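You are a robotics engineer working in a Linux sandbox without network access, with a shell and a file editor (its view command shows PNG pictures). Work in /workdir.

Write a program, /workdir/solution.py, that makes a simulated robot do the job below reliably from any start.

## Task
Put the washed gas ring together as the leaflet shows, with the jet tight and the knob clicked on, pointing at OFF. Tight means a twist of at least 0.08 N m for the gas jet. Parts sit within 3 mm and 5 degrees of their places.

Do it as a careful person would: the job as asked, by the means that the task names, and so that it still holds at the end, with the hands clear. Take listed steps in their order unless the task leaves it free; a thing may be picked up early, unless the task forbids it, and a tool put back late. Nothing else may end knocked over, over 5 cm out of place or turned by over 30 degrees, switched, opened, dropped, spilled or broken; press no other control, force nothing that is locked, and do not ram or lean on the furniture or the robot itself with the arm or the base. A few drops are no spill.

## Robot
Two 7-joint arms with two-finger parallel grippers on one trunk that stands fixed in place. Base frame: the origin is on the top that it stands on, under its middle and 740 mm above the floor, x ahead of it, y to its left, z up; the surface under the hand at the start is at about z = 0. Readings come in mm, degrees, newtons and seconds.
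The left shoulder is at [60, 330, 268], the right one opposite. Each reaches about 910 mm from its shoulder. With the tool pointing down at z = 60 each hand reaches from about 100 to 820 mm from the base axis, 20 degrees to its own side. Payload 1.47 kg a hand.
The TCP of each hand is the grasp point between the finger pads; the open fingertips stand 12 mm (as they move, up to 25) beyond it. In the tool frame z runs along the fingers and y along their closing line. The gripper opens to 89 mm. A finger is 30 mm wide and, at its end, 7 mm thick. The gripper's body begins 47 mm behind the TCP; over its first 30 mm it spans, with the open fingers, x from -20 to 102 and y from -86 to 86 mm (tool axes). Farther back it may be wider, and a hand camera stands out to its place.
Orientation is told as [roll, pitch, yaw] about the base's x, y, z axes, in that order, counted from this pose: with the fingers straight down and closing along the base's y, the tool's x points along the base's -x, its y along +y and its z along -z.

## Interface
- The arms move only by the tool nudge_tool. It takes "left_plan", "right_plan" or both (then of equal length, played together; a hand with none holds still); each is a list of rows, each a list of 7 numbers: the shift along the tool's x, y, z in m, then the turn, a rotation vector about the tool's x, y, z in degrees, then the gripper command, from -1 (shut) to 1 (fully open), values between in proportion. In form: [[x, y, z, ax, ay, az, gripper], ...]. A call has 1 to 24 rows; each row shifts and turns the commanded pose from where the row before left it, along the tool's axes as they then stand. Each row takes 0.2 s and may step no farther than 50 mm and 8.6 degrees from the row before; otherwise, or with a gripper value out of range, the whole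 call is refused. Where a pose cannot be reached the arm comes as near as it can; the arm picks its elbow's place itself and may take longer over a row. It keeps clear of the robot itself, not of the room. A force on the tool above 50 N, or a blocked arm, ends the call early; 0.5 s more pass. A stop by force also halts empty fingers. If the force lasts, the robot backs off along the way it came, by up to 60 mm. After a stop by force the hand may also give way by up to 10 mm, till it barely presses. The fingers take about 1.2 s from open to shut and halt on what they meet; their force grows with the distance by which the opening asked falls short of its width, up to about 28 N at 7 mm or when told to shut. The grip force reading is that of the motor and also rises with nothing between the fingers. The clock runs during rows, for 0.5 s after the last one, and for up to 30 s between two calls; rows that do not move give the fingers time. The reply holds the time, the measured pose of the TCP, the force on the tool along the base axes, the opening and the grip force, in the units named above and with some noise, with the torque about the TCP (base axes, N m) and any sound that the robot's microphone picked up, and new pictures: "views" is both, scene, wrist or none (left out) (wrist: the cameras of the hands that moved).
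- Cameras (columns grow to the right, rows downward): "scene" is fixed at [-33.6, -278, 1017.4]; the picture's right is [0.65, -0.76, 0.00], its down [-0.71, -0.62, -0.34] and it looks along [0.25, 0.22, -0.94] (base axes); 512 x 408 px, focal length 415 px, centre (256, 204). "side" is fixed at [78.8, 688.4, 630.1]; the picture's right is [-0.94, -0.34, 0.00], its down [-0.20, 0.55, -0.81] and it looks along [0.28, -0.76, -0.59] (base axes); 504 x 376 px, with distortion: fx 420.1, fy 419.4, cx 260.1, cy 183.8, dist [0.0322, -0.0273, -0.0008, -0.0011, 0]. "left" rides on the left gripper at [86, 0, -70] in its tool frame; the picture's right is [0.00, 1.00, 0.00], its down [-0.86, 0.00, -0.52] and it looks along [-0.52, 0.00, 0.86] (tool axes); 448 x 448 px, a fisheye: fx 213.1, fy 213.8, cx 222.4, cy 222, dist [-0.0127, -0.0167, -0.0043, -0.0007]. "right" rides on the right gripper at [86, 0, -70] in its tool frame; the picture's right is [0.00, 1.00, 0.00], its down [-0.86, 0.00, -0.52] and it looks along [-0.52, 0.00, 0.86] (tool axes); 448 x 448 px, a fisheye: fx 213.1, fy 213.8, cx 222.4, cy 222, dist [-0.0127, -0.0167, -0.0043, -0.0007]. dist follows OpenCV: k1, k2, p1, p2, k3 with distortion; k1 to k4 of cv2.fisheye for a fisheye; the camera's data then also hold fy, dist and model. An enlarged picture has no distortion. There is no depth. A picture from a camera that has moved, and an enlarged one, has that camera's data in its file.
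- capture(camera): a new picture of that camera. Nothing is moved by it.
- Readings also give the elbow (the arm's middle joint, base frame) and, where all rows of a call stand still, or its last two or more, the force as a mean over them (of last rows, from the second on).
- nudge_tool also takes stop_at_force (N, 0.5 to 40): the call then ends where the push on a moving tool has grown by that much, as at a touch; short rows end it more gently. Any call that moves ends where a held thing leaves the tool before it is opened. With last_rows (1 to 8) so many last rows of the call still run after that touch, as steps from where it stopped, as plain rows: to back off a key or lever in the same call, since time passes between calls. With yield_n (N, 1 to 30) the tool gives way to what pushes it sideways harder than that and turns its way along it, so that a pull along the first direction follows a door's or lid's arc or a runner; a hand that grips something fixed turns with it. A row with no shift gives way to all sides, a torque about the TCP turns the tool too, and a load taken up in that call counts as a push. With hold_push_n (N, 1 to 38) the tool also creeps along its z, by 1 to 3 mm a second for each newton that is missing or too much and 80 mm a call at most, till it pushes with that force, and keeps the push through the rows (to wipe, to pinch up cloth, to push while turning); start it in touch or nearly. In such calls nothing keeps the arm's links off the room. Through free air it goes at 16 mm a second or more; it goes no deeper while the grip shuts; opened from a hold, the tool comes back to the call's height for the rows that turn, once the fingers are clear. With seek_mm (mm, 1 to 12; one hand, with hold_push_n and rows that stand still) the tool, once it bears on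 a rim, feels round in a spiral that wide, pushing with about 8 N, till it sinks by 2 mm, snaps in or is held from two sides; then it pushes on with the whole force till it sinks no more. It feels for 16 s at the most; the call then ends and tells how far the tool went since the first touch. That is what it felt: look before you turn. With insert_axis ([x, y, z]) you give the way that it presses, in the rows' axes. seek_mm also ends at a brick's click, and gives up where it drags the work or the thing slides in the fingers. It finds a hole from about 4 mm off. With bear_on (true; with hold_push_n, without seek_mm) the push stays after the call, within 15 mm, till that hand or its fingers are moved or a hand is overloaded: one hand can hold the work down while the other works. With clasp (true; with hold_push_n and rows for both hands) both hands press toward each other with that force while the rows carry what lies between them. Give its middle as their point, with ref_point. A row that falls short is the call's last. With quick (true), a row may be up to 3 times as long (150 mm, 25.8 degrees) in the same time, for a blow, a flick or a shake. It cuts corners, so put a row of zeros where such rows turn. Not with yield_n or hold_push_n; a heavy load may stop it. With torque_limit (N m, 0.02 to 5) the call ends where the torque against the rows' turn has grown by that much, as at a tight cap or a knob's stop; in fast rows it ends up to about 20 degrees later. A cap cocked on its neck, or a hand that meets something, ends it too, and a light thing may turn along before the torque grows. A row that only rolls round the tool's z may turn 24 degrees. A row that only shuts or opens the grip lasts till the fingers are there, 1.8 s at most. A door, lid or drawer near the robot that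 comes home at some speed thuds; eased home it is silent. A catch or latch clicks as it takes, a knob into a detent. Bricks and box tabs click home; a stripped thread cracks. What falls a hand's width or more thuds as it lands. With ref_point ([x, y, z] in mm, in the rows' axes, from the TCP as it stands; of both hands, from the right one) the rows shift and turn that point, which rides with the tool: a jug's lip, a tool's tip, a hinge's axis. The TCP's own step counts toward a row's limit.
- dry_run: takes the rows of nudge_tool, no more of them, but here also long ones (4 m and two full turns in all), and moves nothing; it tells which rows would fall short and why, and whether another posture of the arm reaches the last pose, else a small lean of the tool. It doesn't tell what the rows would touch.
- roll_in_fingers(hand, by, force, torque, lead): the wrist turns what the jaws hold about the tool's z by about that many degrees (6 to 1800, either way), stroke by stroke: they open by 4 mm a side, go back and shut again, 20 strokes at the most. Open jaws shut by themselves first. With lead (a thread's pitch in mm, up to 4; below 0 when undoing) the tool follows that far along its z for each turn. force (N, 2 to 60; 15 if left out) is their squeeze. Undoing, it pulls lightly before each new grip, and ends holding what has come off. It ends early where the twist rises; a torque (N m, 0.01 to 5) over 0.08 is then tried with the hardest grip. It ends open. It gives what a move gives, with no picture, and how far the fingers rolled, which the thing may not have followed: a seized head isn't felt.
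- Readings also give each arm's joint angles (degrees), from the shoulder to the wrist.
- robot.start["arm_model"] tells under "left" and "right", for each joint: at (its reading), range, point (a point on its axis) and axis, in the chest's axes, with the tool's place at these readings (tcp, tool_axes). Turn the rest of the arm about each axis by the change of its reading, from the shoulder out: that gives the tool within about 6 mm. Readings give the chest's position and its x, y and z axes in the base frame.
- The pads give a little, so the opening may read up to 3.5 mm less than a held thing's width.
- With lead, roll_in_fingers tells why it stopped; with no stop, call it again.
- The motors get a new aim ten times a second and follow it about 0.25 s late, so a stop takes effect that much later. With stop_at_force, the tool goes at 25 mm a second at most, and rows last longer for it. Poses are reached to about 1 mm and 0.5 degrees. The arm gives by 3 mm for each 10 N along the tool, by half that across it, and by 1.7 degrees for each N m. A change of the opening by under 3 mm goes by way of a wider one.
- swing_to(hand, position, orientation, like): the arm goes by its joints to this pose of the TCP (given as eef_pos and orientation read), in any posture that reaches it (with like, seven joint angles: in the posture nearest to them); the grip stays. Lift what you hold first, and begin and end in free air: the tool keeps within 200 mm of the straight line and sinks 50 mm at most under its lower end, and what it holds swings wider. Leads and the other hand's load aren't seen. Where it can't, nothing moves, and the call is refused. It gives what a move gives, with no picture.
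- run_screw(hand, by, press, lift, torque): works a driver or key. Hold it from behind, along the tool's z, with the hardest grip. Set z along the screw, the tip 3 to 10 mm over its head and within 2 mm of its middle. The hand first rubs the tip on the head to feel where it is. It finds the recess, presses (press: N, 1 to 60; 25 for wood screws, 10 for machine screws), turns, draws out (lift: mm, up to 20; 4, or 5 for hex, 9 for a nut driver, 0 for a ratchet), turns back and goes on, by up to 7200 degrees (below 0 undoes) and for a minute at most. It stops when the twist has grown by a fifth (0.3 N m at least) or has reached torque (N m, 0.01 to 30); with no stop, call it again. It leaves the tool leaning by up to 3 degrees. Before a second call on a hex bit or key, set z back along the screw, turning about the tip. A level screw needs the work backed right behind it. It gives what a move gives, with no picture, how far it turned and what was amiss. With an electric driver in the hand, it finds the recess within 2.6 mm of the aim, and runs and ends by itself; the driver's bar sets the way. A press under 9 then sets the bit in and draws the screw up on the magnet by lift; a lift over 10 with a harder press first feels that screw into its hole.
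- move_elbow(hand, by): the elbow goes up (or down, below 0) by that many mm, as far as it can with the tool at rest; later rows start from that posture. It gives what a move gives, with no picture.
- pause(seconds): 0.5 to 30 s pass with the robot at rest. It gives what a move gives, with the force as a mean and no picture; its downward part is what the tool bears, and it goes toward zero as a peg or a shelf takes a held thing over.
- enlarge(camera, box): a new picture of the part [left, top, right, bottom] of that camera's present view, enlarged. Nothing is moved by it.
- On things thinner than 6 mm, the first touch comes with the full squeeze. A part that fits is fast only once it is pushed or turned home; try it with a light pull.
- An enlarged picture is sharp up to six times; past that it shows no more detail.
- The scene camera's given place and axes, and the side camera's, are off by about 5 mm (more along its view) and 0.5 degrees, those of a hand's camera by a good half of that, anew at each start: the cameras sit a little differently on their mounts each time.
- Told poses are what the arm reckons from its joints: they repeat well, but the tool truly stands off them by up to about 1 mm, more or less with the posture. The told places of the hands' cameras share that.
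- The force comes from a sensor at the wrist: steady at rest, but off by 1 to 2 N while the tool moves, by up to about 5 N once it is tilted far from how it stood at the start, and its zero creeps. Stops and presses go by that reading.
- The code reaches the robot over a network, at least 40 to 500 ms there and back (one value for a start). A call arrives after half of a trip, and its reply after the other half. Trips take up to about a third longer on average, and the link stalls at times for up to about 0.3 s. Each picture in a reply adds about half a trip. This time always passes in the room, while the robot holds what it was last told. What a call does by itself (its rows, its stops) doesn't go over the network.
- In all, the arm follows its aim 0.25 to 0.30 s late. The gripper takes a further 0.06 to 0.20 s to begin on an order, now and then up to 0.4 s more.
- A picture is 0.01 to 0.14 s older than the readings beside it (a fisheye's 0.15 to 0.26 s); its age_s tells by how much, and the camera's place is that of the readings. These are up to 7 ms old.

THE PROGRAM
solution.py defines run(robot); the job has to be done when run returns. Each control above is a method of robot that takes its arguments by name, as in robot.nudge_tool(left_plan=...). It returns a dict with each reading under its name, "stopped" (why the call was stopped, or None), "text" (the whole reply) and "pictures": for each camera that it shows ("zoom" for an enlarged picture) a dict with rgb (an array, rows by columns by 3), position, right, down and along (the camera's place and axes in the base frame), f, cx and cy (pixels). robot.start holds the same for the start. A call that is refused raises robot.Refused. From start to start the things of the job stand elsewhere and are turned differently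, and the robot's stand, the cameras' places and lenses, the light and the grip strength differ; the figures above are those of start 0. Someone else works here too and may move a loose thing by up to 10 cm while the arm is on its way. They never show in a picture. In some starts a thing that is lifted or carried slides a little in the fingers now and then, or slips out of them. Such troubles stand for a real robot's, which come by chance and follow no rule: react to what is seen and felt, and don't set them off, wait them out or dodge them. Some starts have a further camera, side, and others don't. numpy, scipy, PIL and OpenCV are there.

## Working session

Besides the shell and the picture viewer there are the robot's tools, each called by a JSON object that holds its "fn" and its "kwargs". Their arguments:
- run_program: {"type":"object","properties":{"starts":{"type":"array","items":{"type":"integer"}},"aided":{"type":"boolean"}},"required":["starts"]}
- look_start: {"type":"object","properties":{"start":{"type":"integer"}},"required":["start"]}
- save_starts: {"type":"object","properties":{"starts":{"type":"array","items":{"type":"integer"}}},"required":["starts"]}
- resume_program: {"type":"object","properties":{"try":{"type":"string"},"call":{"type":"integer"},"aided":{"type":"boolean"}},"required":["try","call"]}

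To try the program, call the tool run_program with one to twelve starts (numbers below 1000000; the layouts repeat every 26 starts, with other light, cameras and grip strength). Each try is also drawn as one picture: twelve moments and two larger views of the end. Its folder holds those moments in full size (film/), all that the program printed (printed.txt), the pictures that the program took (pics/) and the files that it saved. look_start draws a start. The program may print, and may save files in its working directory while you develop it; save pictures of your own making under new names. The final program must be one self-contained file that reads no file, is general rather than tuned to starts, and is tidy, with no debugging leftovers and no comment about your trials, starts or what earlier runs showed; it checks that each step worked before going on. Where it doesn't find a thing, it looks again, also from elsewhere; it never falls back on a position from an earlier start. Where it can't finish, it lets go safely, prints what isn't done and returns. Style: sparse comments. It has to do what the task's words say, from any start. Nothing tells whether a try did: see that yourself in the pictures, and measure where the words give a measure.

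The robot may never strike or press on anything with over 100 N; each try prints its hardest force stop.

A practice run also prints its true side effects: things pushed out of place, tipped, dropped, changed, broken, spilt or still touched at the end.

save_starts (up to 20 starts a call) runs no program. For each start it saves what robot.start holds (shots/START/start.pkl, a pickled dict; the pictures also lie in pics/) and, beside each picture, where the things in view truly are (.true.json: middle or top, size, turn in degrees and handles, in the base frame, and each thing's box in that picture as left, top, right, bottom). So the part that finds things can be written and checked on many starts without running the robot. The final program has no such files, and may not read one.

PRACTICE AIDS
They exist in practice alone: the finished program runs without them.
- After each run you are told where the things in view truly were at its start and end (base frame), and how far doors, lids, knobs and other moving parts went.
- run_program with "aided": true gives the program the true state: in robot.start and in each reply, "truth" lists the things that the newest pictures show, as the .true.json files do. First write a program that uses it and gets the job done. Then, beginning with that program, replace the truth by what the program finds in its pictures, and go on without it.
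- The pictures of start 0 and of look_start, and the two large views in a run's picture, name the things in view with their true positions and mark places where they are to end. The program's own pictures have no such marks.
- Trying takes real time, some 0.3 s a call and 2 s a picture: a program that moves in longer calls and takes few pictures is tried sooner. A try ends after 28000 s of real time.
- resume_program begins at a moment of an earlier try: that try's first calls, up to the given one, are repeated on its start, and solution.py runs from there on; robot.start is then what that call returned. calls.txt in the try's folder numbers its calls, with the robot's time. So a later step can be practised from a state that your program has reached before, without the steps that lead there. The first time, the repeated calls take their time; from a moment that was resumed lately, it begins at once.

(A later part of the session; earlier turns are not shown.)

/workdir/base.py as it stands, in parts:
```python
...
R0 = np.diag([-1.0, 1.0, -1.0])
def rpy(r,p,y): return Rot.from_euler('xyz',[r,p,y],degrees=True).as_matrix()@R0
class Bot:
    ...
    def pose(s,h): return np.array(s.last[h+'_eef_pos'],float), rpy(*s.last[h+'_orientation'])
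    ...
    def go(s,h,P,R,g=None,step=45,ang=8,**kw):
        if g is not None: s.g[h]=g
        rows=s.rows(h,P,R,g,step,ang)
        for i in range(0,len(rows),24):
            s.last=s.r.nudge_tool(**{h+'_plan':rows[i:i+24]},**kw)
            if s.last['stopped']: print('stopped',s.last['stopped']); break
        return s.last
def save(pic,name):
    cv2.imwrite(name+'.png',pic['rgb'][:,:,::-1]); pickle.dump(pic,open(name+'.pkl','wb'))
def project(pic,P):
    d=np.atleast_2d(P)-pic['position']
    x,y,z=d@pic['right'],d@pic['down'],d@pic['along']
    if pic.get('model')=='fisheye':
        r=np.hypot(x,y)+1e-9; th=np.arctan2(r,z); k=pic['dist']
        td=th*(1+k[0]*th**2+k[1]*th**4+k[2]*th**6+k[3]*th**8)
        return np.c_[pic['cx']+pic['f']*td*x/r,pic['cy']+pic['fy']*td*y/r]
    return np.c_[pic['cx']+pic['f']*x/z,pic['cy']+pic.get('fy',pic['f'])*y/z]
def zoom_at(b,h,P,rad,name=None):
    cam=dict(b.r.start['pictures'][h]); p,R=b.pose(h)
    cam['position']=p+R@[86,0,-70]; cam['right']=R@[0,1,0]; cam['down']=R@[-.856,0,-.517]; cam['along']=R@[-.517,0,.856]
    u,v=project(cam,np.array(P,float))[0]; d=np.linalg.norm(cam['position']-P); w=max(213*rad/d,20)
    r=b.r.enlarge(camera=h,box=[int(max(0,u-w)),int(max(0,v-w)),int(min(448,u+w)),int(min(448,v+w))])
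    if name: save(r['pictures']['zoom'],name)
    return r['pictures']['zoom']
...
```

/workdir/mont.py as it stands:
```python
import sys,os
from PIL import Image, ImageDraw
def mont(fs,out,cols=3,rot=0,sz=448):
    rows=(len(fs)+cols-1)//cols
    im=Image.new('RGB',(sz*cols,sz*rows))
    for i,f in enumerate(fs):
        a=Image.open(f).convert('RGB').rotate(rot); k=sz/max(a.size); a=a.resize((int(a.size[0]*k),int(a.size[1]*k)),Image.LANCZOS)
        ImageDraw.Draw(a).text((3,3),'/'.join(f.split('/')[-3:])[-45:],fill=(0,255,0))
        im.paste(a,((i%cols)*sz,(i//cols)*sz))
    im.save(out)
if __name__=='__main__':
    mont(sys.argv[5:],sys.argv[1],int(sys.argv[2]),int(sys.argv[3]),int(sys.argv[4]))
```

```bash
cd /workdir; cat >> base.py <<'EOF'
def long_rows(b,h,pts):
    p,R=b.pose(h); out=[]
    for P,R2 in pts:
        P=np.array(P,float)
        out.append([*map(float,R.T@(P-p)/1000),*map(float,Rot.from_matrix(R.T@R2).as_rotvec(degrees=True)),b.g[h]]); p,R=P,R2
    return out
def Rz(a): return Rot.from_euler('z',a,degrees=True).as_matrix()
def Ry(a): return Rot.from_euler('y',a,degrees=True).as_matrix()
def Rx(a): return Rot.from_euler('x',a,degrees=True).as_matrix()
def jt(b,h): return b.last[h+'_joint angles']
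EOF
cat base.py > solution.py; cat >> solution.py <<'EOF'
def run(robot):
    b=Bot(robot)
    b.last=robot.swing_to(hand='left',position=[300,570,300],orientation=[0,0,45],like=[-45,-15,0,113,0,81,-180]); print(b.last['text'])
    b.last=robot.swing_to(hand='right',position=[380,-330,250],orientation=[0,0,0],like=[0,-15,0,113,0,81,170]); print(b.last['text'])
    for g in (1.0,-0.3):
      b.go('right',[380,-330,250],rpy(0,0,0),g=g)
      for yaw in (0,45,90,135,180,225,270,315):
        for lean in (0,15,30,45):
            R=Ry(lean)@rpy(0,0,yaw)
            pts=[([380,-330,250],rpy(0,0,yaw/2)),([380,-330,250],rpy(0,0,yaw)),([330,-330,25],R)]+[([x,-330,25],R) for x in range(300,110,-10)]
            r=robot.dry_run(right_plan=long_rows(b,'right',pts))
            t=r['text']; import re
            m=re.search(r'row (\d+): ([^;]*);',t)
            print(g,yaw,lean, (pts[int(m.group(1))-1][0][0]-60,m.group(2)) if m else t)
EOF
```

```text
(no output)
```

{"fn": "run_program", "kwargs": {"starts": [0]}}

```text
start 0: the program ran to its end; ended at 29 s after 68 calls; force stops 0; side effects: none; picture: runs/006_start0/film.png
truly, at the start (base frame, mm): spill dish middle [453.0, 150.0, 10.0], turned -88.0 degrees; mixing tube middle [257.0, 91.0, 15.0], turned -151.0 degrees; burner head middle [466.0, -260.0, 12.0], turned -86.0 degrees; flame ring middle [267.0, 232.0, 6.0], turned -88.0 degrees; ring cover middle [316.0, -265.0, 7.0], turned -90.0 degrees; inner crown middle [229.0, -367.0, 8.0], turned 1.0 degrees; flame cap middle [123.0, -212.0, 8.0], turned 114.0 degrees; pot support middle [296.0, -389.0, 47.0], turned -85.0 degrees; pot support middle [342.0, -385.0, 47.0], turned -85.0 degrees; pot support middle [387.0, -381.0,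 47.0], turned -85.0 degrees; pot support middle [433.0, -377.0, 47.0], turned -85.0 degrees; gas jet middle [215.0, 7.0, 10.0], turned -77.0 degrees; gas knob middle [103.0, 8.0, 13.0], turned 134.0 degrees; gas ring body middle [402.0, -75.0, 38.0], turned -90.0 degrees; leaflet middle [640.0, -92.0, 133.0], turned -90.0 degrees; blue draining holder middle [365.0, -387.0, 16.0], turned -85.0 degrees
truly, at the end (base frame, mm): spill dish middle [453.0, 150.0, 10.0], turned -88.0 degrees; mixing tube middle [257.0, 91.0, 15.0], turned -151.0 degrees; burner head middle [466.0, -260.0, 12.0], turned -86.0 degrees; flame ring middle [267.0, 232.0, 6.0], turned -88.0 degrees; ring cover middle [316.0, -265.0, 7.0], turned -90.0 degrees; inner crown middle [229.0, -367.0, 8.0], turned 1.0 degrees; flame cap middle [123.0, -212.0, 8.0], turned 114.0 degrees; pot support middle [296.0, -389.0, 47.0], turned -85.0 degrees; pot support middle [342.0, -385.0, 47.0], turned -85.0 degrees; pot support middle [387.0, -381.0, 47.0], turned -85.0 degrees; pot support middle [433.0, -377.0, 47.0], turned -85.0 degrees; gas jet middle [215.0, 7.0, 10.0], turned -77.0 degrees; gas knob middle [103.0, 8.0, 13.0], turned 134.0 degrees; blue draining holder middle [365.0, -387.0, 16.0], turned -85.0 degrees; foil-wrapped potato middle [343.0, 440.0, 24.0], turned 6.0 degrees; blue roasting pan middle [380.0, 665.0, 26.0], turned -90.0 degrees
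et the robot's body")
1.0 225 0 (190, "the arm would meet the robot's body")
1.0 225 15 (120, "the arm would meet the robot's body")
1.0 225 30 (120, "the arm would meet the robot's body")
1.0 225 45 (110, "the arm would meet the robot's body")
1.0 270 0 (190, "the arm would meet the robot's body")
1.0 270 15 (140, "the arm would meet the robot's body")
1.0 270 30 (130, "the arm would meet the robot's body")
1.0 270 45 (120, "the arm would meet the robot's body")
1.0 315 0 (190, "the arm would meet the robot's body")
1.0 315 15 (120, "the arm would meet the robot's body")
1.0 315 30 (120, "the arm would meet the robot's body")
1.0 315 45 (110, "the arm would meet the robot's body")
-0.3 0 0 (210, "the arm would meet the robot's body")
-0.3 0 15 (190, "the arm would meet the robot's body")
-0.3 0 30 (120, "the arm would meet the robot's body")
-0.3 0 45 (90, "the arm would meet the robot's body")
-0.3 45 0 (200, "the arm would meet the robot's body")
-0.3 45 15 (130, "the arm would meet the robot's body")
-0.3 45 30 (100, "the arm would meet the robot's body")
-0.3 45 45 (100, "the arm would meet the robot's body")
-0.3 90 0 (200, "the arm would meet the robot's body")
-0.3 90 15 (130, "the arm would meet the robot's body")
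-0.3 90 30 (110, "the arm would meet the robot's body")
-0.3 90 45 (110, "the arm would meet the robot's body")
-0.3 135 0 (200, 'joint 4 at its end (1 is at the shoulder)')
-0.3 135 15 (130, 'joint 4 at its end (1 is at the shoulder)')
-0.3 135 30 (100, "the arm would meet the robot's body")
-0.3 135 45 (100, "the arm would meet the robot's body")
-0.3 180 0 (190, "the arm would meet the robot's body")
-0.3 180 15 (110, "the arm would meet the robot's body")
-0.3 180 30 (90, "the arm would meet the robot's body")
-0.3 180 45 (90, "the arm would meet the robot's body")
-0.3 225 0 (190, "the arm would meet the robot's body")
-0.3 225 15 (110, "the arm would meet the robot's body")
-0.3 225 30 (100, "the arm would meet the robot's body")
-0.3 225 45 (100, "the arm would meet the robot's body")
-0.3 270 0 (190, "the arm would meet the robot's body")
-0.3 270 15 (130, "the arm would meet the robot's body")
-0.3 270 30 (110, "the arm would meet the robot's body")
-0.3 270 45 (110, "the arm would meet the robot's body")
-0.3 315 0 (190, "the arm would meet the robot's body")
-0.3 315 15 (110, "the arm would meet the robot's body")
-0.3 315 30 (100, "the arm would meet the robot's body")
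-0.3 315 45 (100, "the arm would meet the robot's body")
```

```bash
cd /workdir; grep -E "joint angles|^1.0" runs/006_start0/printed.txt | cut -c1-90 | sed 's/the arm would meet//' | head -26
```

```text
left_joint angles: [-26.6, -28.4, -14.7, 130.8, -7.2, 76.9, -172.7]
right_joint angles: [79.3, -35.6, -47.6, 126.8, -25.9, 80.1, -137.8]
left_joint angles: [-26.5, -28.4, -14.8, 130.9, -7.3, 76.9, -172.8]
right_joint angles: [-27.2, -33.3, 22.8, 141.2, 13.0, 70.6, 167.8]
1.0 0 0 (210, " the robot's body")
1.0 0 15 (190, " the robot's body")
1.0 0 30 (120, " the robot's body")
1.0 0 45 (90, " the robot's body")
1.0 45 0 (200, " the robot's body")
1.0 45 15 (130, " the robot's body")
1.0 45 30 (120, " the robot's body")
1.0 45 45 (110, " the robot's body")
1.0 90 0 (200, " the robot's body")
1.0 90 15 (140, " the robot's body")
1.0 90 30 (130, " the robot's body")
1.0 90 45 (120, " the robot's body")
1.0 135 0 (200, 'joint 4 at its end (1 is at the shoulder)')
1.0 135 15 (130, 'joint 4 at its end (1 is at the shoulder)')
1.0 135 30 (120, " the robot's body")
1.0 135 45 (110, " the robot's body")
1.0 180 0 (190, " the robot's body")
1.0 180 15 (110, " the robot's body")
1.0 180 30 (70, 'joint 4 at its end (1 is at the shoulder)')
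1.0 180 45 (70, " the robot's body")
1.0 225 0 (190, " the robot's body")
1.0 225 15 (120, " the robot's body")
```

```bash
cd /workdir; cat > layouts.py <<'EOF'
import json,numpy as np
def truth(s):
    T={}
    for c in ['scene','left','right','side']:
        try: d=json.load(open(f'/workdir/shots/{s}/pics/000_{c}.true.json'))
        except: continue
        for t in d['things']: T[(t['name'],tuple(t['centre']))]=t
    T=list(T.values())
    return T
BODY={1:(402,-175),6:(402,-375),10:(402,-375),13:(402,-375),20:(402,-175),25:(402,-375)}
def body(s):
    for t in truth(s):
        if t['name']=='gas ring body': return t['centre'][:2]
    return BODY[s]
if __name__=='__main__':
  for s in range(26):
    o=[]
    for t in truth(s):
        if t['name'] not in ('spill dish','mixing tube','burner head','flame ring','ring cover','inner crown','flame cap','pot support','gas jet','gas knob'): continue
        p=np.array(t['centre'][:2])
        if t['name']=='pot support': a=np.radians(t['yaw']); p=p+20*np.array([np.cos(a),np.sin(a)])
        r=np.linalg.norm(p-[60,-330]); l=np.linalg.norm(p-[60,330]); c=np.linalg.norm(p)
        okr=215<r<700; okl=215<l<600
        if not(okr or okl) or c<130 or (body(s)[1]<-300 and not okr): o.append(f"{t['name'].split()[1]}{[int(x) for x in p]} r{r:.0f} l{l:.0f} c{c:.0f}")
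    print(s,body(s),'; '.join(o))
EOF
python3 layouts.py
```

```text
0 [402.0, -75.0] crown[229, -367] r173 l717 c433; knob[103, 8] r341 l325 c103
1 (402, -175) tube[148, -438] r139 l773 c462; crown[207, -316] r148 l663 c378
2 [402.0, -75.0] cover[254, -276] r201 l636 c375; cap[83, -66] r265 l397 c106
3 [402.0, -75.0] crown[178, -310] r120 l651 c357; support[252, -408] r208 l764 c480
4 [402.0, -75.0] support[247, -396] r199 l751 c468
5 [402.0, -25.0] support[179, -357] r123 l698 c401; support[225, -358] r168 l709 c424; support[271, -358] r214 l721 c450
6 (402, -375) crown[187, -443] r170 l783 c481; jet[164, -330] r104 l668 c369; knob[158, -259] r121 l597 c303
7 [402.0, -75.0] crown[169, -351] r111 l690 c390
8 [402.0, -175.0] crown[169, -352] r111 l691 c390
9 [402.0, -175.0] tube[108, -435] r115 l767 c448; cover[235, -362] r178 l714 c432
10 (402, -375) tube[109, -464] r143 l796 c477; crown[219, -380] r167 l728 c439; jet[158, -320] r99 l657 c357; knob[202, -212] r185 l560 c293
11 [402.0, -175.0] tube[248, -351] r189 l706 c430; cover[99, -462] r138 l793 c472
12 [352.0, -25.0] support[168, -336] r109 l676 c377; support[214, -343] r155 l691 c405; support[259, -350] r201 l709 c437; knob[28, 120] r451 l212 c123
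13 (402, -375) crown[166, -406] r130 l744 c439; jet[188, -329] r128 l671 c379; knob[229, -253] r186 l607 c341
14 [352.0, -25.0] crown[97, -22] r310 l354 c99; support[202, -356] r145 l702 c410; support[248, -354] r190 l710 c433; jet[53, 93] r423 l237 c107
15 [402.0, -175.0] knob[82, -84] r247 l415 c117
16 [402.0, -175.0] 
17 [402.0, -25.0] support[247, -362] r191 l718 c439; knob[110, 42] r375 l292 c118
18 [352.0, -25.0] support[245, -338] r186 l694 c419; jet[118, -47] r289 l381 c127
19 [402.0, -25.0] tube[92, -40] r292 l371 c100; support[200, -336] r141 l681 c392; support[246, -344] r187 l700 c424; knob[100, 21] r353 l312 c102
20 (402, -175) cover[268, -362] r210 l723 c450; crown[148, -399] r112 l734 c426
21 [352.0, -25.0] tube[85, 5] r336 l326 c85; support[212, -347] r153 l695 c408; support[258, -344] r199 l704 c431; knob[84, 98] r429 l233 c129
22 [352.0, -25.0] crown[81, -63] r268 l394 c103; support[205, -348] r147 l694 c405; support[251, -350] r193 l708 c432
23 [402.0, -25.0] support[237, -361] r180 l714 c433
24 [402.0, -125.0] tube[207, -452] r191 l796 c497; cover[268, -312] r209 l675 c411; knob[107, 41] r374 l293 c115
25 (402, -375) crown[163, -379] r114 l716 c413; jet[142, -266] r104 l602 c302; knob[225, -232] r192 l586 c323
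```

```bash
cd /workdir; cat base.py > solution.py; cat >> solution.py <<'EOF'
import re
F=open('log.txt','w')
def log(*a): print(*a,file=F,flush=True)
def scan(b,h,pre,poses,lab):
    pts=pre+poses
    t=b.r.dry_run(**{h+'_plan':long_rows(b,h,pts)})['text']
    m=re.search(r'row (\d+): ([^;]*);',t)
    log(lab,(int(m.group(1))-len(pre),pts[int(m.group(1))-1][0],m.group(2)[-22:]) if m else 'ALL OK')
def run(robot):
    b=Bot(robot)
    b.last=robot.swing_to(hand='left',position=[300,570,300],orientation=[0,0,45],like=[-45,-15,0,113,0,81,-180])
    b.last=robot.swing_to(hand='right',position=[380,-330,250],orientation=[0,0,0],like=[0,-15,0,113,0,81,170])
    b.go('right',[380,-330,250],rpy(0,0,0),g=-0.45)
    for yaw in (90,270):
        for lean in (-45,-30,-15,0,15,30,45):
            R=Rx(lean)@rpy(0,0,yaw)
            pre=[([380,-330,250],rpy(0,0,yaw/2)),([380,-330,250],rpy(0,0,yaw)),([330,-330,85],R)]
            scan(b,'right',pre,[([x,-330,85],R) for x in range(300,110,-10)],('R',yaw,lean))
    for r in (180,150,130,110):
        for yaw in (90,):
          for lean in (0,25,-25):
            t=robot.dry_run(right_plan=long_rows(b,'right',[([380,-330,250],rpy(0,0,yaw)),([60+r,-330,85],Rx(lean)@rpy(0,0,yaw))]))['text']; log(r,yaw,lean,t)
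    for name,pos,ori,like in (('side',[60,-730,330],[0,0,0],[-90,-15,0,113,0,81,90]),('back',[-280,-530,330],[0,0,-90],[-150,-15,0,113,0,81,110])):
        try: b.last=robot.swing_to(hand='right',position=pos,orientation=ori,like=like)
        except Exception as e: log(e); continue
        log(name,jt(b,'right'))
        b.go('left',[380,0,250],rpy(0,0,0),g=-0.45); log(jt(b,'left'))
        for yaw in (90,270):
          for lean in (0,-15,-30,-45):
            R=Rx(lean)@rpy(0,0,yaw)
            pre=[([380,0,250],rpy(0,0,yaw/2)),([380,0,250],rpy(0,0,yaw)),([270,-335,85],R)]
            scan(b,'left',pre,[([x,-335,85],R) for x in range(260,110,-10)],('L',yaw,lean))
EOF
```

```text
(no output)
```

{"fn": "run_program", "kwargs": {"starts": [12]}}

```text
start 12: the program ran to its end; ended at 44 s after 49 calls; force stops 0; side effects: none; picture: runs/007_start12/film.png
truly, at the start (base frame, mm): spill dish middle [359.0, 269.0, 10.0], turned 102.0 degrees; mixing tube middle [156.0, -218.0, 15.0], turned -123.0 degrees; burner head middle [399.0, -206.0, 12.0], turned -83.0 degrees; flame ring middle [198.0, 211.0, 6.0], turned -100.0 degrees; ring cover middle [257.0, -204.0, 7.0], turned 174.0 degrees; inner crown middle [140.0, 46.0, 8.0], turned -71.0 degrees; flame cap middle [66.0, -179.0, 8.0], turned 94.0 degrees; pot support middle [172.0, -317.0, 47.0], turned -99.0 degrees; pot support middle [218.0, -324.0, 47.0], turned -99.0 degrees; pot support middle [263.0, -331.0, 47.0], turned -99.0 degrees; pot support middle [309.0, -338.0, 47.0], turned -99.0 degrees; gas jet middle [156.0, 112.0, 10.0], turned 41.0 degrees; gas knob middle [28.0, 120.0, 13.0], turned 136.0 degrees; gas ring body middle [352.0, -25.0, 38.0], turned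 -90.0 degrees; leaflet middle [584.0, -25.0, 133.0], turned -90.0 degrees; foil-wrapped potato middle [293.0, 404.0, 24.0], turned 12.0 degrees
truly, at the end (base frame, mm): spill dish middle [359.0, 269.0, 10.0], turned 102.0 degrees; mixing tube middle [156.0, -218.0, 15.0], turned -123.0 degrees; burner head middle [399.0, -206.0, 12.0], turned -83.0 degrees; flame ring middle [198.0, 211.0, 6.0], turned -100.0 degrees; ring cover middle [257.0, -204.0, 7.0], turned 174.0 degrees; inner crown middle [140.0, 46.0, 8.0], turned -71.0 degrees; flame cap middle [66.0, -179.0, 8.0], turned 94.0 degrees; pot support middle [172.0, -317.0, 47.0], turned -99.0 degrees; pot support middle [218.0, -324.0, 47.0], turned -99.0 degrees; pot support middle [263.0, -331.0, 47.0], turned -99.0 degrees; pot support middle [309.0, -338.0, 47.0], turned -99.0 degrees; gas jet middle [156.0, 112.0, 10.0], turned 41.0 degrees; gas knob middle [28.0, 120.0, 13.0], turned 136.0 degrees; gas ring body middle [352.0, -25.0, 38.0], turned -90.0 degrees; leaflet middle [584.0, -25.0, 133.0], turned -90.0 degrees; blue draining holder middle [240.0, -331.0, 16.0], turned -99.0 degrees
```

```bash
cd /workdir; cat runs/007_start12/log.txt | sed 's/right hand would fall short//; s/the arm would meet//'
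```

```text
('R', 90, -45) (13, [180, -330, 85], " meet the robot's body")
('R', 90, -30) (12, [190, -330, 85], " meet the robot's body")
('R', 90, -15) (12, [190, -330, 85], " meet the robot's body")
('R', 90, 0) (11, [200, -330, 85], '(1 is at the shoulder)')
('R', 90, 15) (8, [230, -330, 85], " meet the robot's body")
('R', 90, 30) (11, [200, -330, 85], " meet the robot's body")
('R', 90, 45) (12, [190, -330, 85], " meet the robot's body")
('R', 270, -45) (13, [180, -330, 85], " meet the robot's body")
('R', 270, -30) (12, [190, -330, 85], " meet the robot's body")
('R', 270, -15) (12, [190, -330, 85], " meet the robot's body")
('R', 270, 0) (11, [200, -330, 85], '(1 is at the shoulder)')
('R', 270, 15) (12, [190, -330, 85], '(1 is at the shoulder)')
('R', 270, 30) (12, [190, -330, 85], " meet the robot's body")
('R', 270, 45) (12, [190, -330, 85], " meet the robot's body")
180 90 0 every row is in reach
180 90 25 every row is in reach
180 90 -25 every row is in reach
150 90 0 : row 2 (row 2: joint 4 at its end (1 is at the shoulder); short by 33.0 mm and 0.0 degrees; another posture of the arm reaches the last pose)
150 90 25 every row is in reach
150 90 -25 every row is in reach
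130 90 0 : row 2 (row 2: joint 2, 4 at its end (1 is at the shoulder); short by 18.0 mm and 0.0 degrees; no clear posture reaches the last pose from here; it does with the tool turned by [-11.0, 11.0, 0.0] degrees about the base axes)
130 90 25 : row 2 (row 2:  the robot's body; short by 10.0 mm and 1.0 degrees; no clear posture reaches the last pose from here; it does with the tool turned by [-11.0, 10.0, 5.0] degrees about the base axes)
130 90 -25 : row 2 (row 2:  the robot's body; short by 7.0 mm and 1.0 degrees; no clear posture reaches the last pose from here; it does with the tool turned by [-11.0, 10.0, -4.0] degrees about the base axes)
110 90 0 : row 2 (row 2:  the robot's body; short by 36.0 mm and 0.0 degrees; no clear posture reaches the last pose from here)
110 90 25 : row 2 (row 2:  the robot's body; short by 36.0 mm and 3.0 degrees; no clear posture reaches the last pose from here)
110 90 -25 : row 2 (row 2:  the robot's body; short by 33.0 mm and 3.0 degrees; no clear posture reaches the last pose from here)
side [-88.9, -15.4, -1.1, 116.1, -0.3, 79.2, 90.2]
[2.7, -4.6, 42.0, 116.7, 3.5, 66.2, -137.1]
('L', 90, 0) (3, [240, -335, 85], 'uld meet the other arm')
('L', 90, -15) (4, [230, -335, 85], 'uld meet the other arm')
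('L', 90, -30) (8, [190, -335, 85], " meet the robot's body")
('L', 90, -45) (9, [180, -335, 85], 'uld meet the other arm')
('L', 270, 0) (3, [240, -335, 85], 'uld meet the other arm')
('L', 270, -15) (5, [220, -335, 85], 'uld meet the other arm')
('L', 270, -30) (8, [190, -335, 85], " meet the robot's body")
('L', 270, -45) (9, [180, -335, 85], " meet the robot's body")
back [-146.6, -16.3, -2.5, 116.8, -0.8, 79.6, 121.1]
[2.8, -3.3, 42.3, 116.0, 2.4, 66.6, -136.1]
('L', 90, 0) (5, [220, -335, 85], 'uld meet the other arm')
('L', 90, -15) (8, [190, -335, 85], " meet the robot's body")
('L', 90, -30) (8, [190, -335, 85], " meet the robot's body")
('L', 90, -45) (9, [180, -335, 85], " meet the robot's body")
('L', 270, 0) (5, [220, -335, 85], 'uld meet the other arm')
('L', 270, -15) (8, [190, -335, 85], " meet the robot's body")
('L', 270, -30) (8, [190, -335, 85], " meet the robot's body")
('L', 270, -45) (9, [180, -335, 85], " meet the robot's body")
```

```bash
cd /workdir
cat base.py > solution.py; cat >> solution.py <<'EOF'
def run(robot):
    b=Bot(robot)
    b.last=robot.swing_to(hand='right',position=[380,-230,230],orientation=[0,0,0],like=[0,-15,0,113,0,81,170])
    R=Rz(-90)@Ry(-58.9)@R0
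    b.go('left',np.array([380,130,330])-R@[86,0,-70],R)
    print(b.pose('left'))
    for yaw,gs in ((0,(1,-0.7)),(90,(1,0.2,-0.35,-0.7,-1))):
        for g in gs:
            b.go('right',[380,-230,230],rpy(0,0,yaw),g=g); b.last=robot.pause(seconds=1.5)
            nm=f'g{yaw}_{g}'
            pickle.dump((b.pose('right'),b.last['right_grip_width']),open(nm+'.pose','wb'))
            if g in (1,-0.7): zoom_at(b,'left',[380,-230,330],150,nm+'w')
            zoom_at(b,'left',[380,-230,250],75,nm+'n')
            if yaw==90: save(robot.capture(camera='right')['pictures']['right'],nm+'own')
EOF
```

```text
(no output)
```

{"fn": "run_program", "kwargs": {"starts": [0]}}

```text
start 0: the program ran to its end; ended at 45 s after 32 calls; force stops 0; side effects: none; picture: runs/008_start0/film.png
truly, at the start (base frame, mm): spill dish middle [453.0, 150.0, 10.0], turned -88.0 degrees; mixing tube middle [257.0, 91.0, 15.0], turned -151.0 degrees; burner head middle [466.0, -260.0, 12.0], turned -86.0 degrees; flame ring middle [267.0, 232.0, 6.0], turned -88.0 degrees; ring cover middle [316.0, -265.0, 7.0], turned -90.0 degrees; inner crown middle [229.0, -367.0, 8.0], turned 1.0 degrees; flame cap middle [123.0, -212.0, 8.0], turned 114.0 degrees; pot support middle [296.0, -389.0, 47.0], turned -85.0 degrees; pot support middle [342.0, -385.0, 47.0], turned -85.0 degrees; pot support middle [387.0, -381.0, 47.0], turned -85.0 degrees; pot support middle [433.0, -377.0, 47.0], turned -85.0 degrees; gas jet middle [215.0, 7.0, 10.0], turned -77.0 degrees; gas knob middle [103.0, 8.0, 13.0], turned 134.0 degrees; gas ring body middle [402.0, -75.0, 38.0], turned -90.0 degrees; leaflet middle [640.0, -92.0, 133.0], turned -90.0 degrees; blue draining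 holder middle [365.0, -387.0, 16.0], turned -85.0 degrees
truly, at the end (base frame, mm): spill dish middle [453.0, 150.0, 10.0], turned -88.0 degrees; mixing tube middle [257.0, 91.0, 15.0], turned -151.0 degrees; burner head middle [466.0, -260.0, 12.0], turned -86.0 degrees; flame ring middle [267.0, 232.0, 6.0], turned -88.0 degrees; ring cover middle [316.0, -265.0, 7.0], turned -90.0 degrees; inner crown middle [229.0, -367.0, 8.0], turned 1.0 degrees; flame cap middle [123.0, -212.0, 8.0], turned 114.0 degrees; pot support middle [296.0, -389.0, 47.0], turned -85.0 degrees; pot support middle [342.0, -385.0, 47.0], turned -85.0 degrees; pot support middle [387.0, -381.0, 47.0], turned -85.0 degrees; pot support middle [433.0, -377.0, 47.0], turned -85.0 degrees; gas jet middle [215.0, 7.0, 10.0], turned -77.0 degrees; gas knob middle [103.0, 8.0, 13.0], turned 134.0 degrees; gas ring body middle [402.0, -75.0, 38.0], turned -90.0 degrees; blue draining holder middle [365.0, -387.0, 16.0], turned -85.0 degrees; leaflet middle [640.0, -92.0, 133.0], turned -90.0 degrees
(array([379.5,  29.2, 368.8]), array([[-0.08009523,  0.99566414,  0.04730413],
       [ 0.54903287,  0.08367591, -0.83160162],
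       [-0.83195412, -0.04063581, -0.55335438]]))
```

```bash
cd /workdir; cat > t1.py <<'EOF'
from base import *
import glob
D='runs/008_start0/'
out=[]
for nm,k in [('g0_1','w'),('g90_1','w'),('g90_-0.7','w'),('g0_-0.7','n'),('g90_1','n'),('g90_0.2','n'),('g90_-0.35','n'),('g90_-0.7','n'),('g90_-1','n')]:
    pic=pickle.load(open(D+nm+k+'.pkl','rb')); (p,R),w=pickle.load(open(D+nm+'.pose','rb'))
    ax=0 if nm.startswith('g0') else 1
    half,z0,z1=(150,-250,50) if k=='w' else (75,-100,50)
    s=600/(2*half)
    U,V=np.meshgrid(np.arange(600)/s-half,np.arange(600)/s+z0)
    P=p+U[...,None]*R[:,ax]+V[...,None]*R[:,2]
    uv=project(pic,P.reshape(-1,3)).reshape(600,600,2).astype(np.float32)
    im=cv2.remap(pic['rgb'],uv[...,0],uv[...,1],cv2.INTER_CUBIC)
    im=(255*(im/255.)**0.55).astype(np.uint8)
    st=25 if k=='w' else 10
    for u in range(-150,151,st):
        x=int((u+half)*s); 
        for v in range(-250,51,st):
            cv2.circle(im,(x,int((v-z0)*s)),1 if u and v else 2,(255,0,0),-1)
        cv2.putText(im,str(u),(x-8,595),0,0.35,(0,90,0))
    for v in range(-250,51,st): cv2.putText(im,str(v),(2,int((v-z0)*s)+3),0,0.35,(0,90,0))
    cv2.putText(im,f'{nm} w={w}',(200,15),0,0.5,(0,0,255)); out.append(im)
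cv2.imwrite('m.png',np.vstack([np.hstack(out[i:i+3]) for i in (0,3,6)])[:,:,::-1])
EOF
python3 t1.py
```

```text
(no output)
```

View /workdir/m.png

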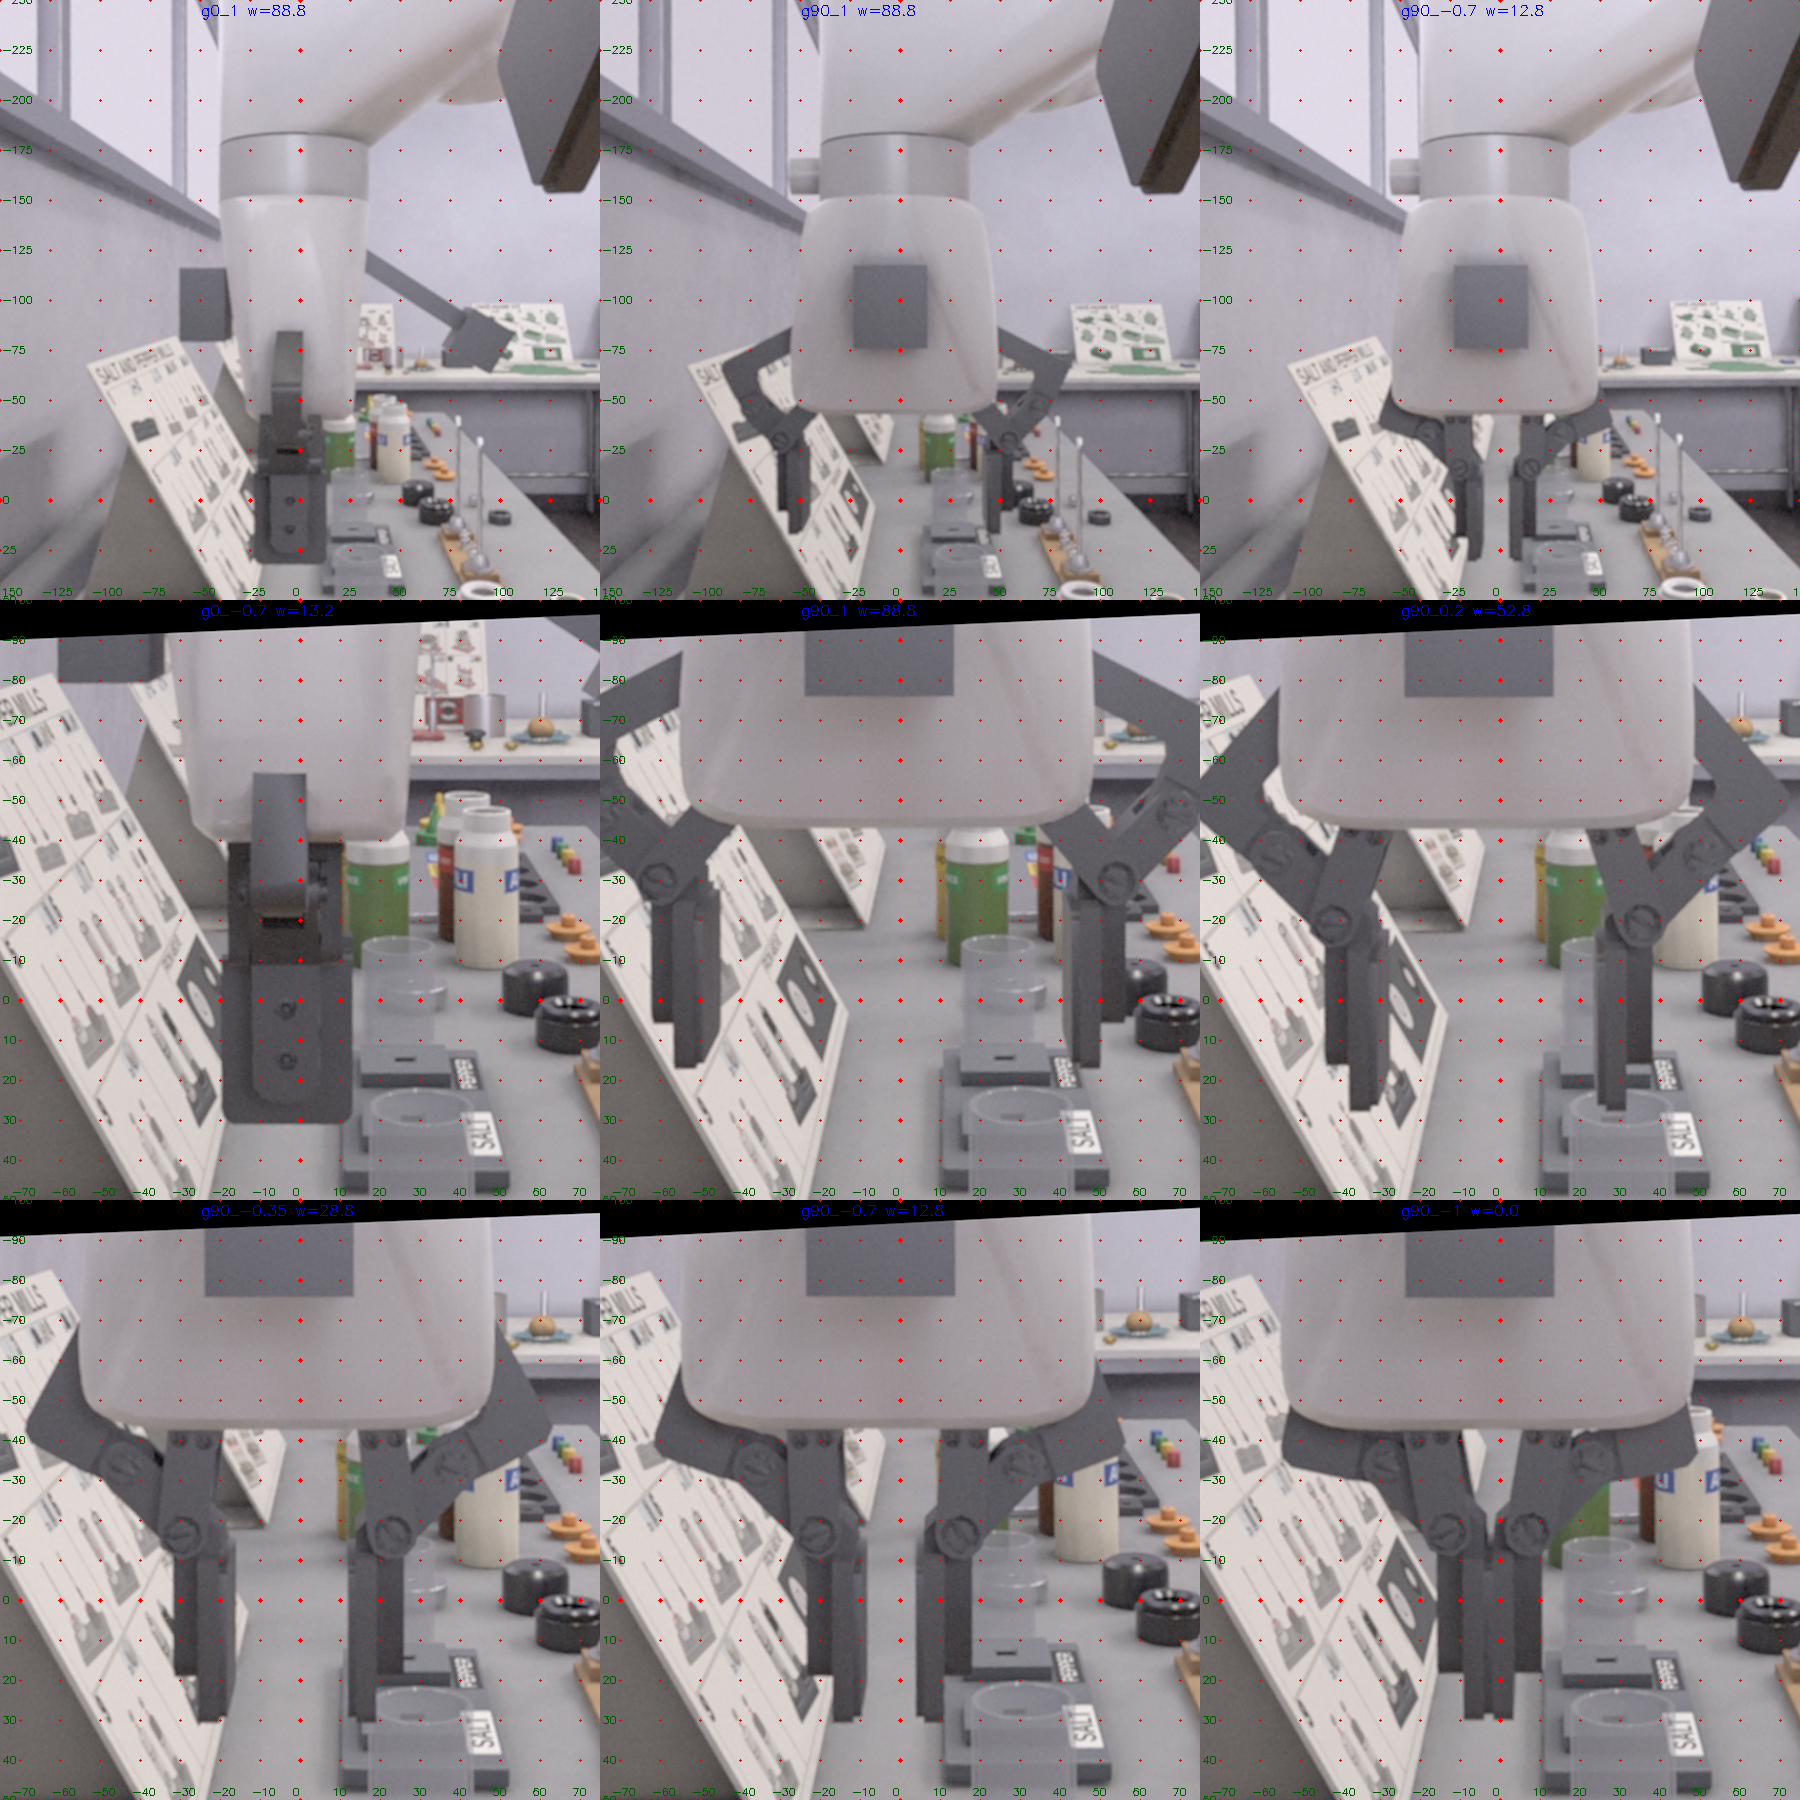

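```bash
cd /workdir
cat base.py > solution.py; cat >> solution.py <<'EOF'
def run(robot):
    b=Bot(robot)
    b.last=robot.swing_to(hand='left',position=[300,570,300],orientation=[0,0,45],like=[-45,-15,0,113,0,81,-180])
    b.last=robot.swing_to(hand='right',position=[380,-230,230],orientation=[0,0,0],like=[0,-15,0,113,0,81,170])
    k=0
    for z,yaws in ((130,(0,-90,-180,-270)),(220,(-270,-135,0))):
        for yaw in yaws:
            p,R=b.pose('right'); cur=b.last['right_orientation'][2]
            if k and abs(((yaw-cur+180)%360)-180)>100: b.go('right',[425,-75,z],rpy(0,0,(yaw+prev)/2))
            b.go('right',[425,-75,z],rpy(0,0,yaw)); b.last=robot.pause(seconds=0.5); prev=yaw
            zoom_at(b,'right',[410,-75,60],110,f'cal{k}')
            if z==130:
                zoom_at(b,'right',[425,-75,65],25,f'stud{k}')
                zoom_at(b,'right',[310,-75,65],40,f'spin{k}')
                zoom_at(b,'right',[357,-142,70],25,f'socka{k}')
                zoom_at(b,'right',[492,-8,70],25,f'sockb{k}')
            k+=1
    T={'head':([466,-260,12],65),'cover':([316,-265,7],65),'sup':([340,-390,47],90),'dish':([453,150,10],85),'tube':([257,91,15],25),'ring':([267,232,6],65),'jet':([215,7,10],18),'knob':([103,8,13],27),'cap':([123,-212,8],37),'crown':([229,-367,8],35)}
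    for n,(P,rad) in T.items():
        yaws={'knob':(-180,-135),'cap':(-120,-160),'crown':(-180,-250),'head':(0,90-360),'sup':(-270,-180,-90),'dish':(0,-90)}.get(n,(0,-90))
        for k,yaw in enumerate(yaws):
            pos=np.array(P)+[0,0,105]
            if n=='cap': pos=pos+[60,100,0]
            if n=='crown': pos=pos+[60,0,0]
            if n=='knob': pos=pos+[40,0,0]
            p,R=b.pose('right')
            b.go('right',[p[0],p[1],200],R)
            steps=int(abs(yaw-prev)//90)+1
            for j in range(steps): b.go('right',p+(np.r_[pos[:2],200]-p)*(j+1)/steps*[1,1,0]+[0,0,200-p[2]],rpy(0,0,prev+(yaw-prev)*(j+1)/steps))
            prev=yaw
            b.go('right',pos,rpy(0,0,yaw)); b.last=robot.pause(seconds=0.5)
            zoom_at(b,'right',P,rad,f'{n}{k}')
EOF
```

```text
(no output)
```

{"fn": "run_program", "kwargs": {"starts": [0]}}

```text
start 0: the program ran to its end; ended at 226 s after 167 calls; force stops 0; side effects: none; picture: runs/009_start0/film.png
truly, at the start (base frame, mm): spill dish middle [453.0, 150.0, 10.0], turned -88.0 degrees; mixing tube middle [257.0, 91.0, 15.0], turned -151.0 degrees; burner head middle [466.0, -260.0, 12.0], turned -86.0 degrees; flame ring middle [267.0, 232.0, 6.0], turned -88.0 degrees; ring cover middle [316.0, -265.0, 7.0], turned -90.0 degrees; inner crown middle [229.0, -367.0, 8.0], turned 1.0 degrees; flame cap middle [123.0, -212.0, 8.0], turned 114.0 degrees; pot support middle [296.0, -389.0, 47.0], turned -85.0 degrees; pot support middle [342.0, -385.0, 47.0], turned -85.0 degrees; pot support middle [387.0, -381.0, 47.0], turned -85.0 degrees; pot support middle [433.0, -377.0, 47.0], turned -85.0 degrees; gas jet middle [215.0, 7.0, 10.0], turned -77.0 degrees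; gas knob middle [103.0, 8.0, 13.0], turned 134.0 degrees; gas ring body middle [402.0, -75.0, 38.0], turned -90.0 degrees; leaflet middle [640.0, -92.0, 133.0], turned -90.0 degrees; blue draining holder middle [365.0, -387.0, 16.0], turned -85.0 degrees
truly, at the end (base frame, mm): spill dish middle [453.0, 150.0, 10.0], turned -88.0 degrees; mixing tube middle [257.0, 91.0, 15.0], turned -151.0 degrees; burner head middle [466.0, -260.0, 12.0], turned -86.0 degrees; flame ring middle [267.0, 232.0, 6.0], turned -88.0 degrees; ring cover middle [316.0, -265.0, 7.0], turned -90.0 degrees; inner crown middle [229.0, -367.0, 8.0], turned 1.0 degrees; flame cap middle [123.0, -212.0, 8.0], turned 114.0 degrees; pot support middle [296.0, -389.0, 47.0], turned -85.0 degrees; pot support middle [342.0, -385.0, 47.0], turned -85.0 degrees; pot support middle [387.0, -381.0, 47.0], turned -85.0 degrees; pot support middle [433.0, -377.0, 47.0], turned -85.0 degrees; gas jet middle [215.0, 7.0, 10.0], turned -77.0 degrees; gas knob middle [103.0, 8.0, 13.0], turned 134.0 degrees; blue draining holder middle [365.0, -387.0, 16.0], turned -85.0 degrees; mill collar middle [313.0, -517.0, 10.0], turned -90.0 degrees; white mill head middle [218.0, -523.0, 17.0], turned -90.0 degrees
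```

```bash
cd /workdir; R=runs/009_start0; python3 mont.py m.png 6 0 300 $R/cal[0-5].png $R/{stud,spin,socka,sockb}[01].png $R/{head,cover,sup,dish,tube,ring,jet,knob,cap,crown}?.png
```

```text
(no output)
```

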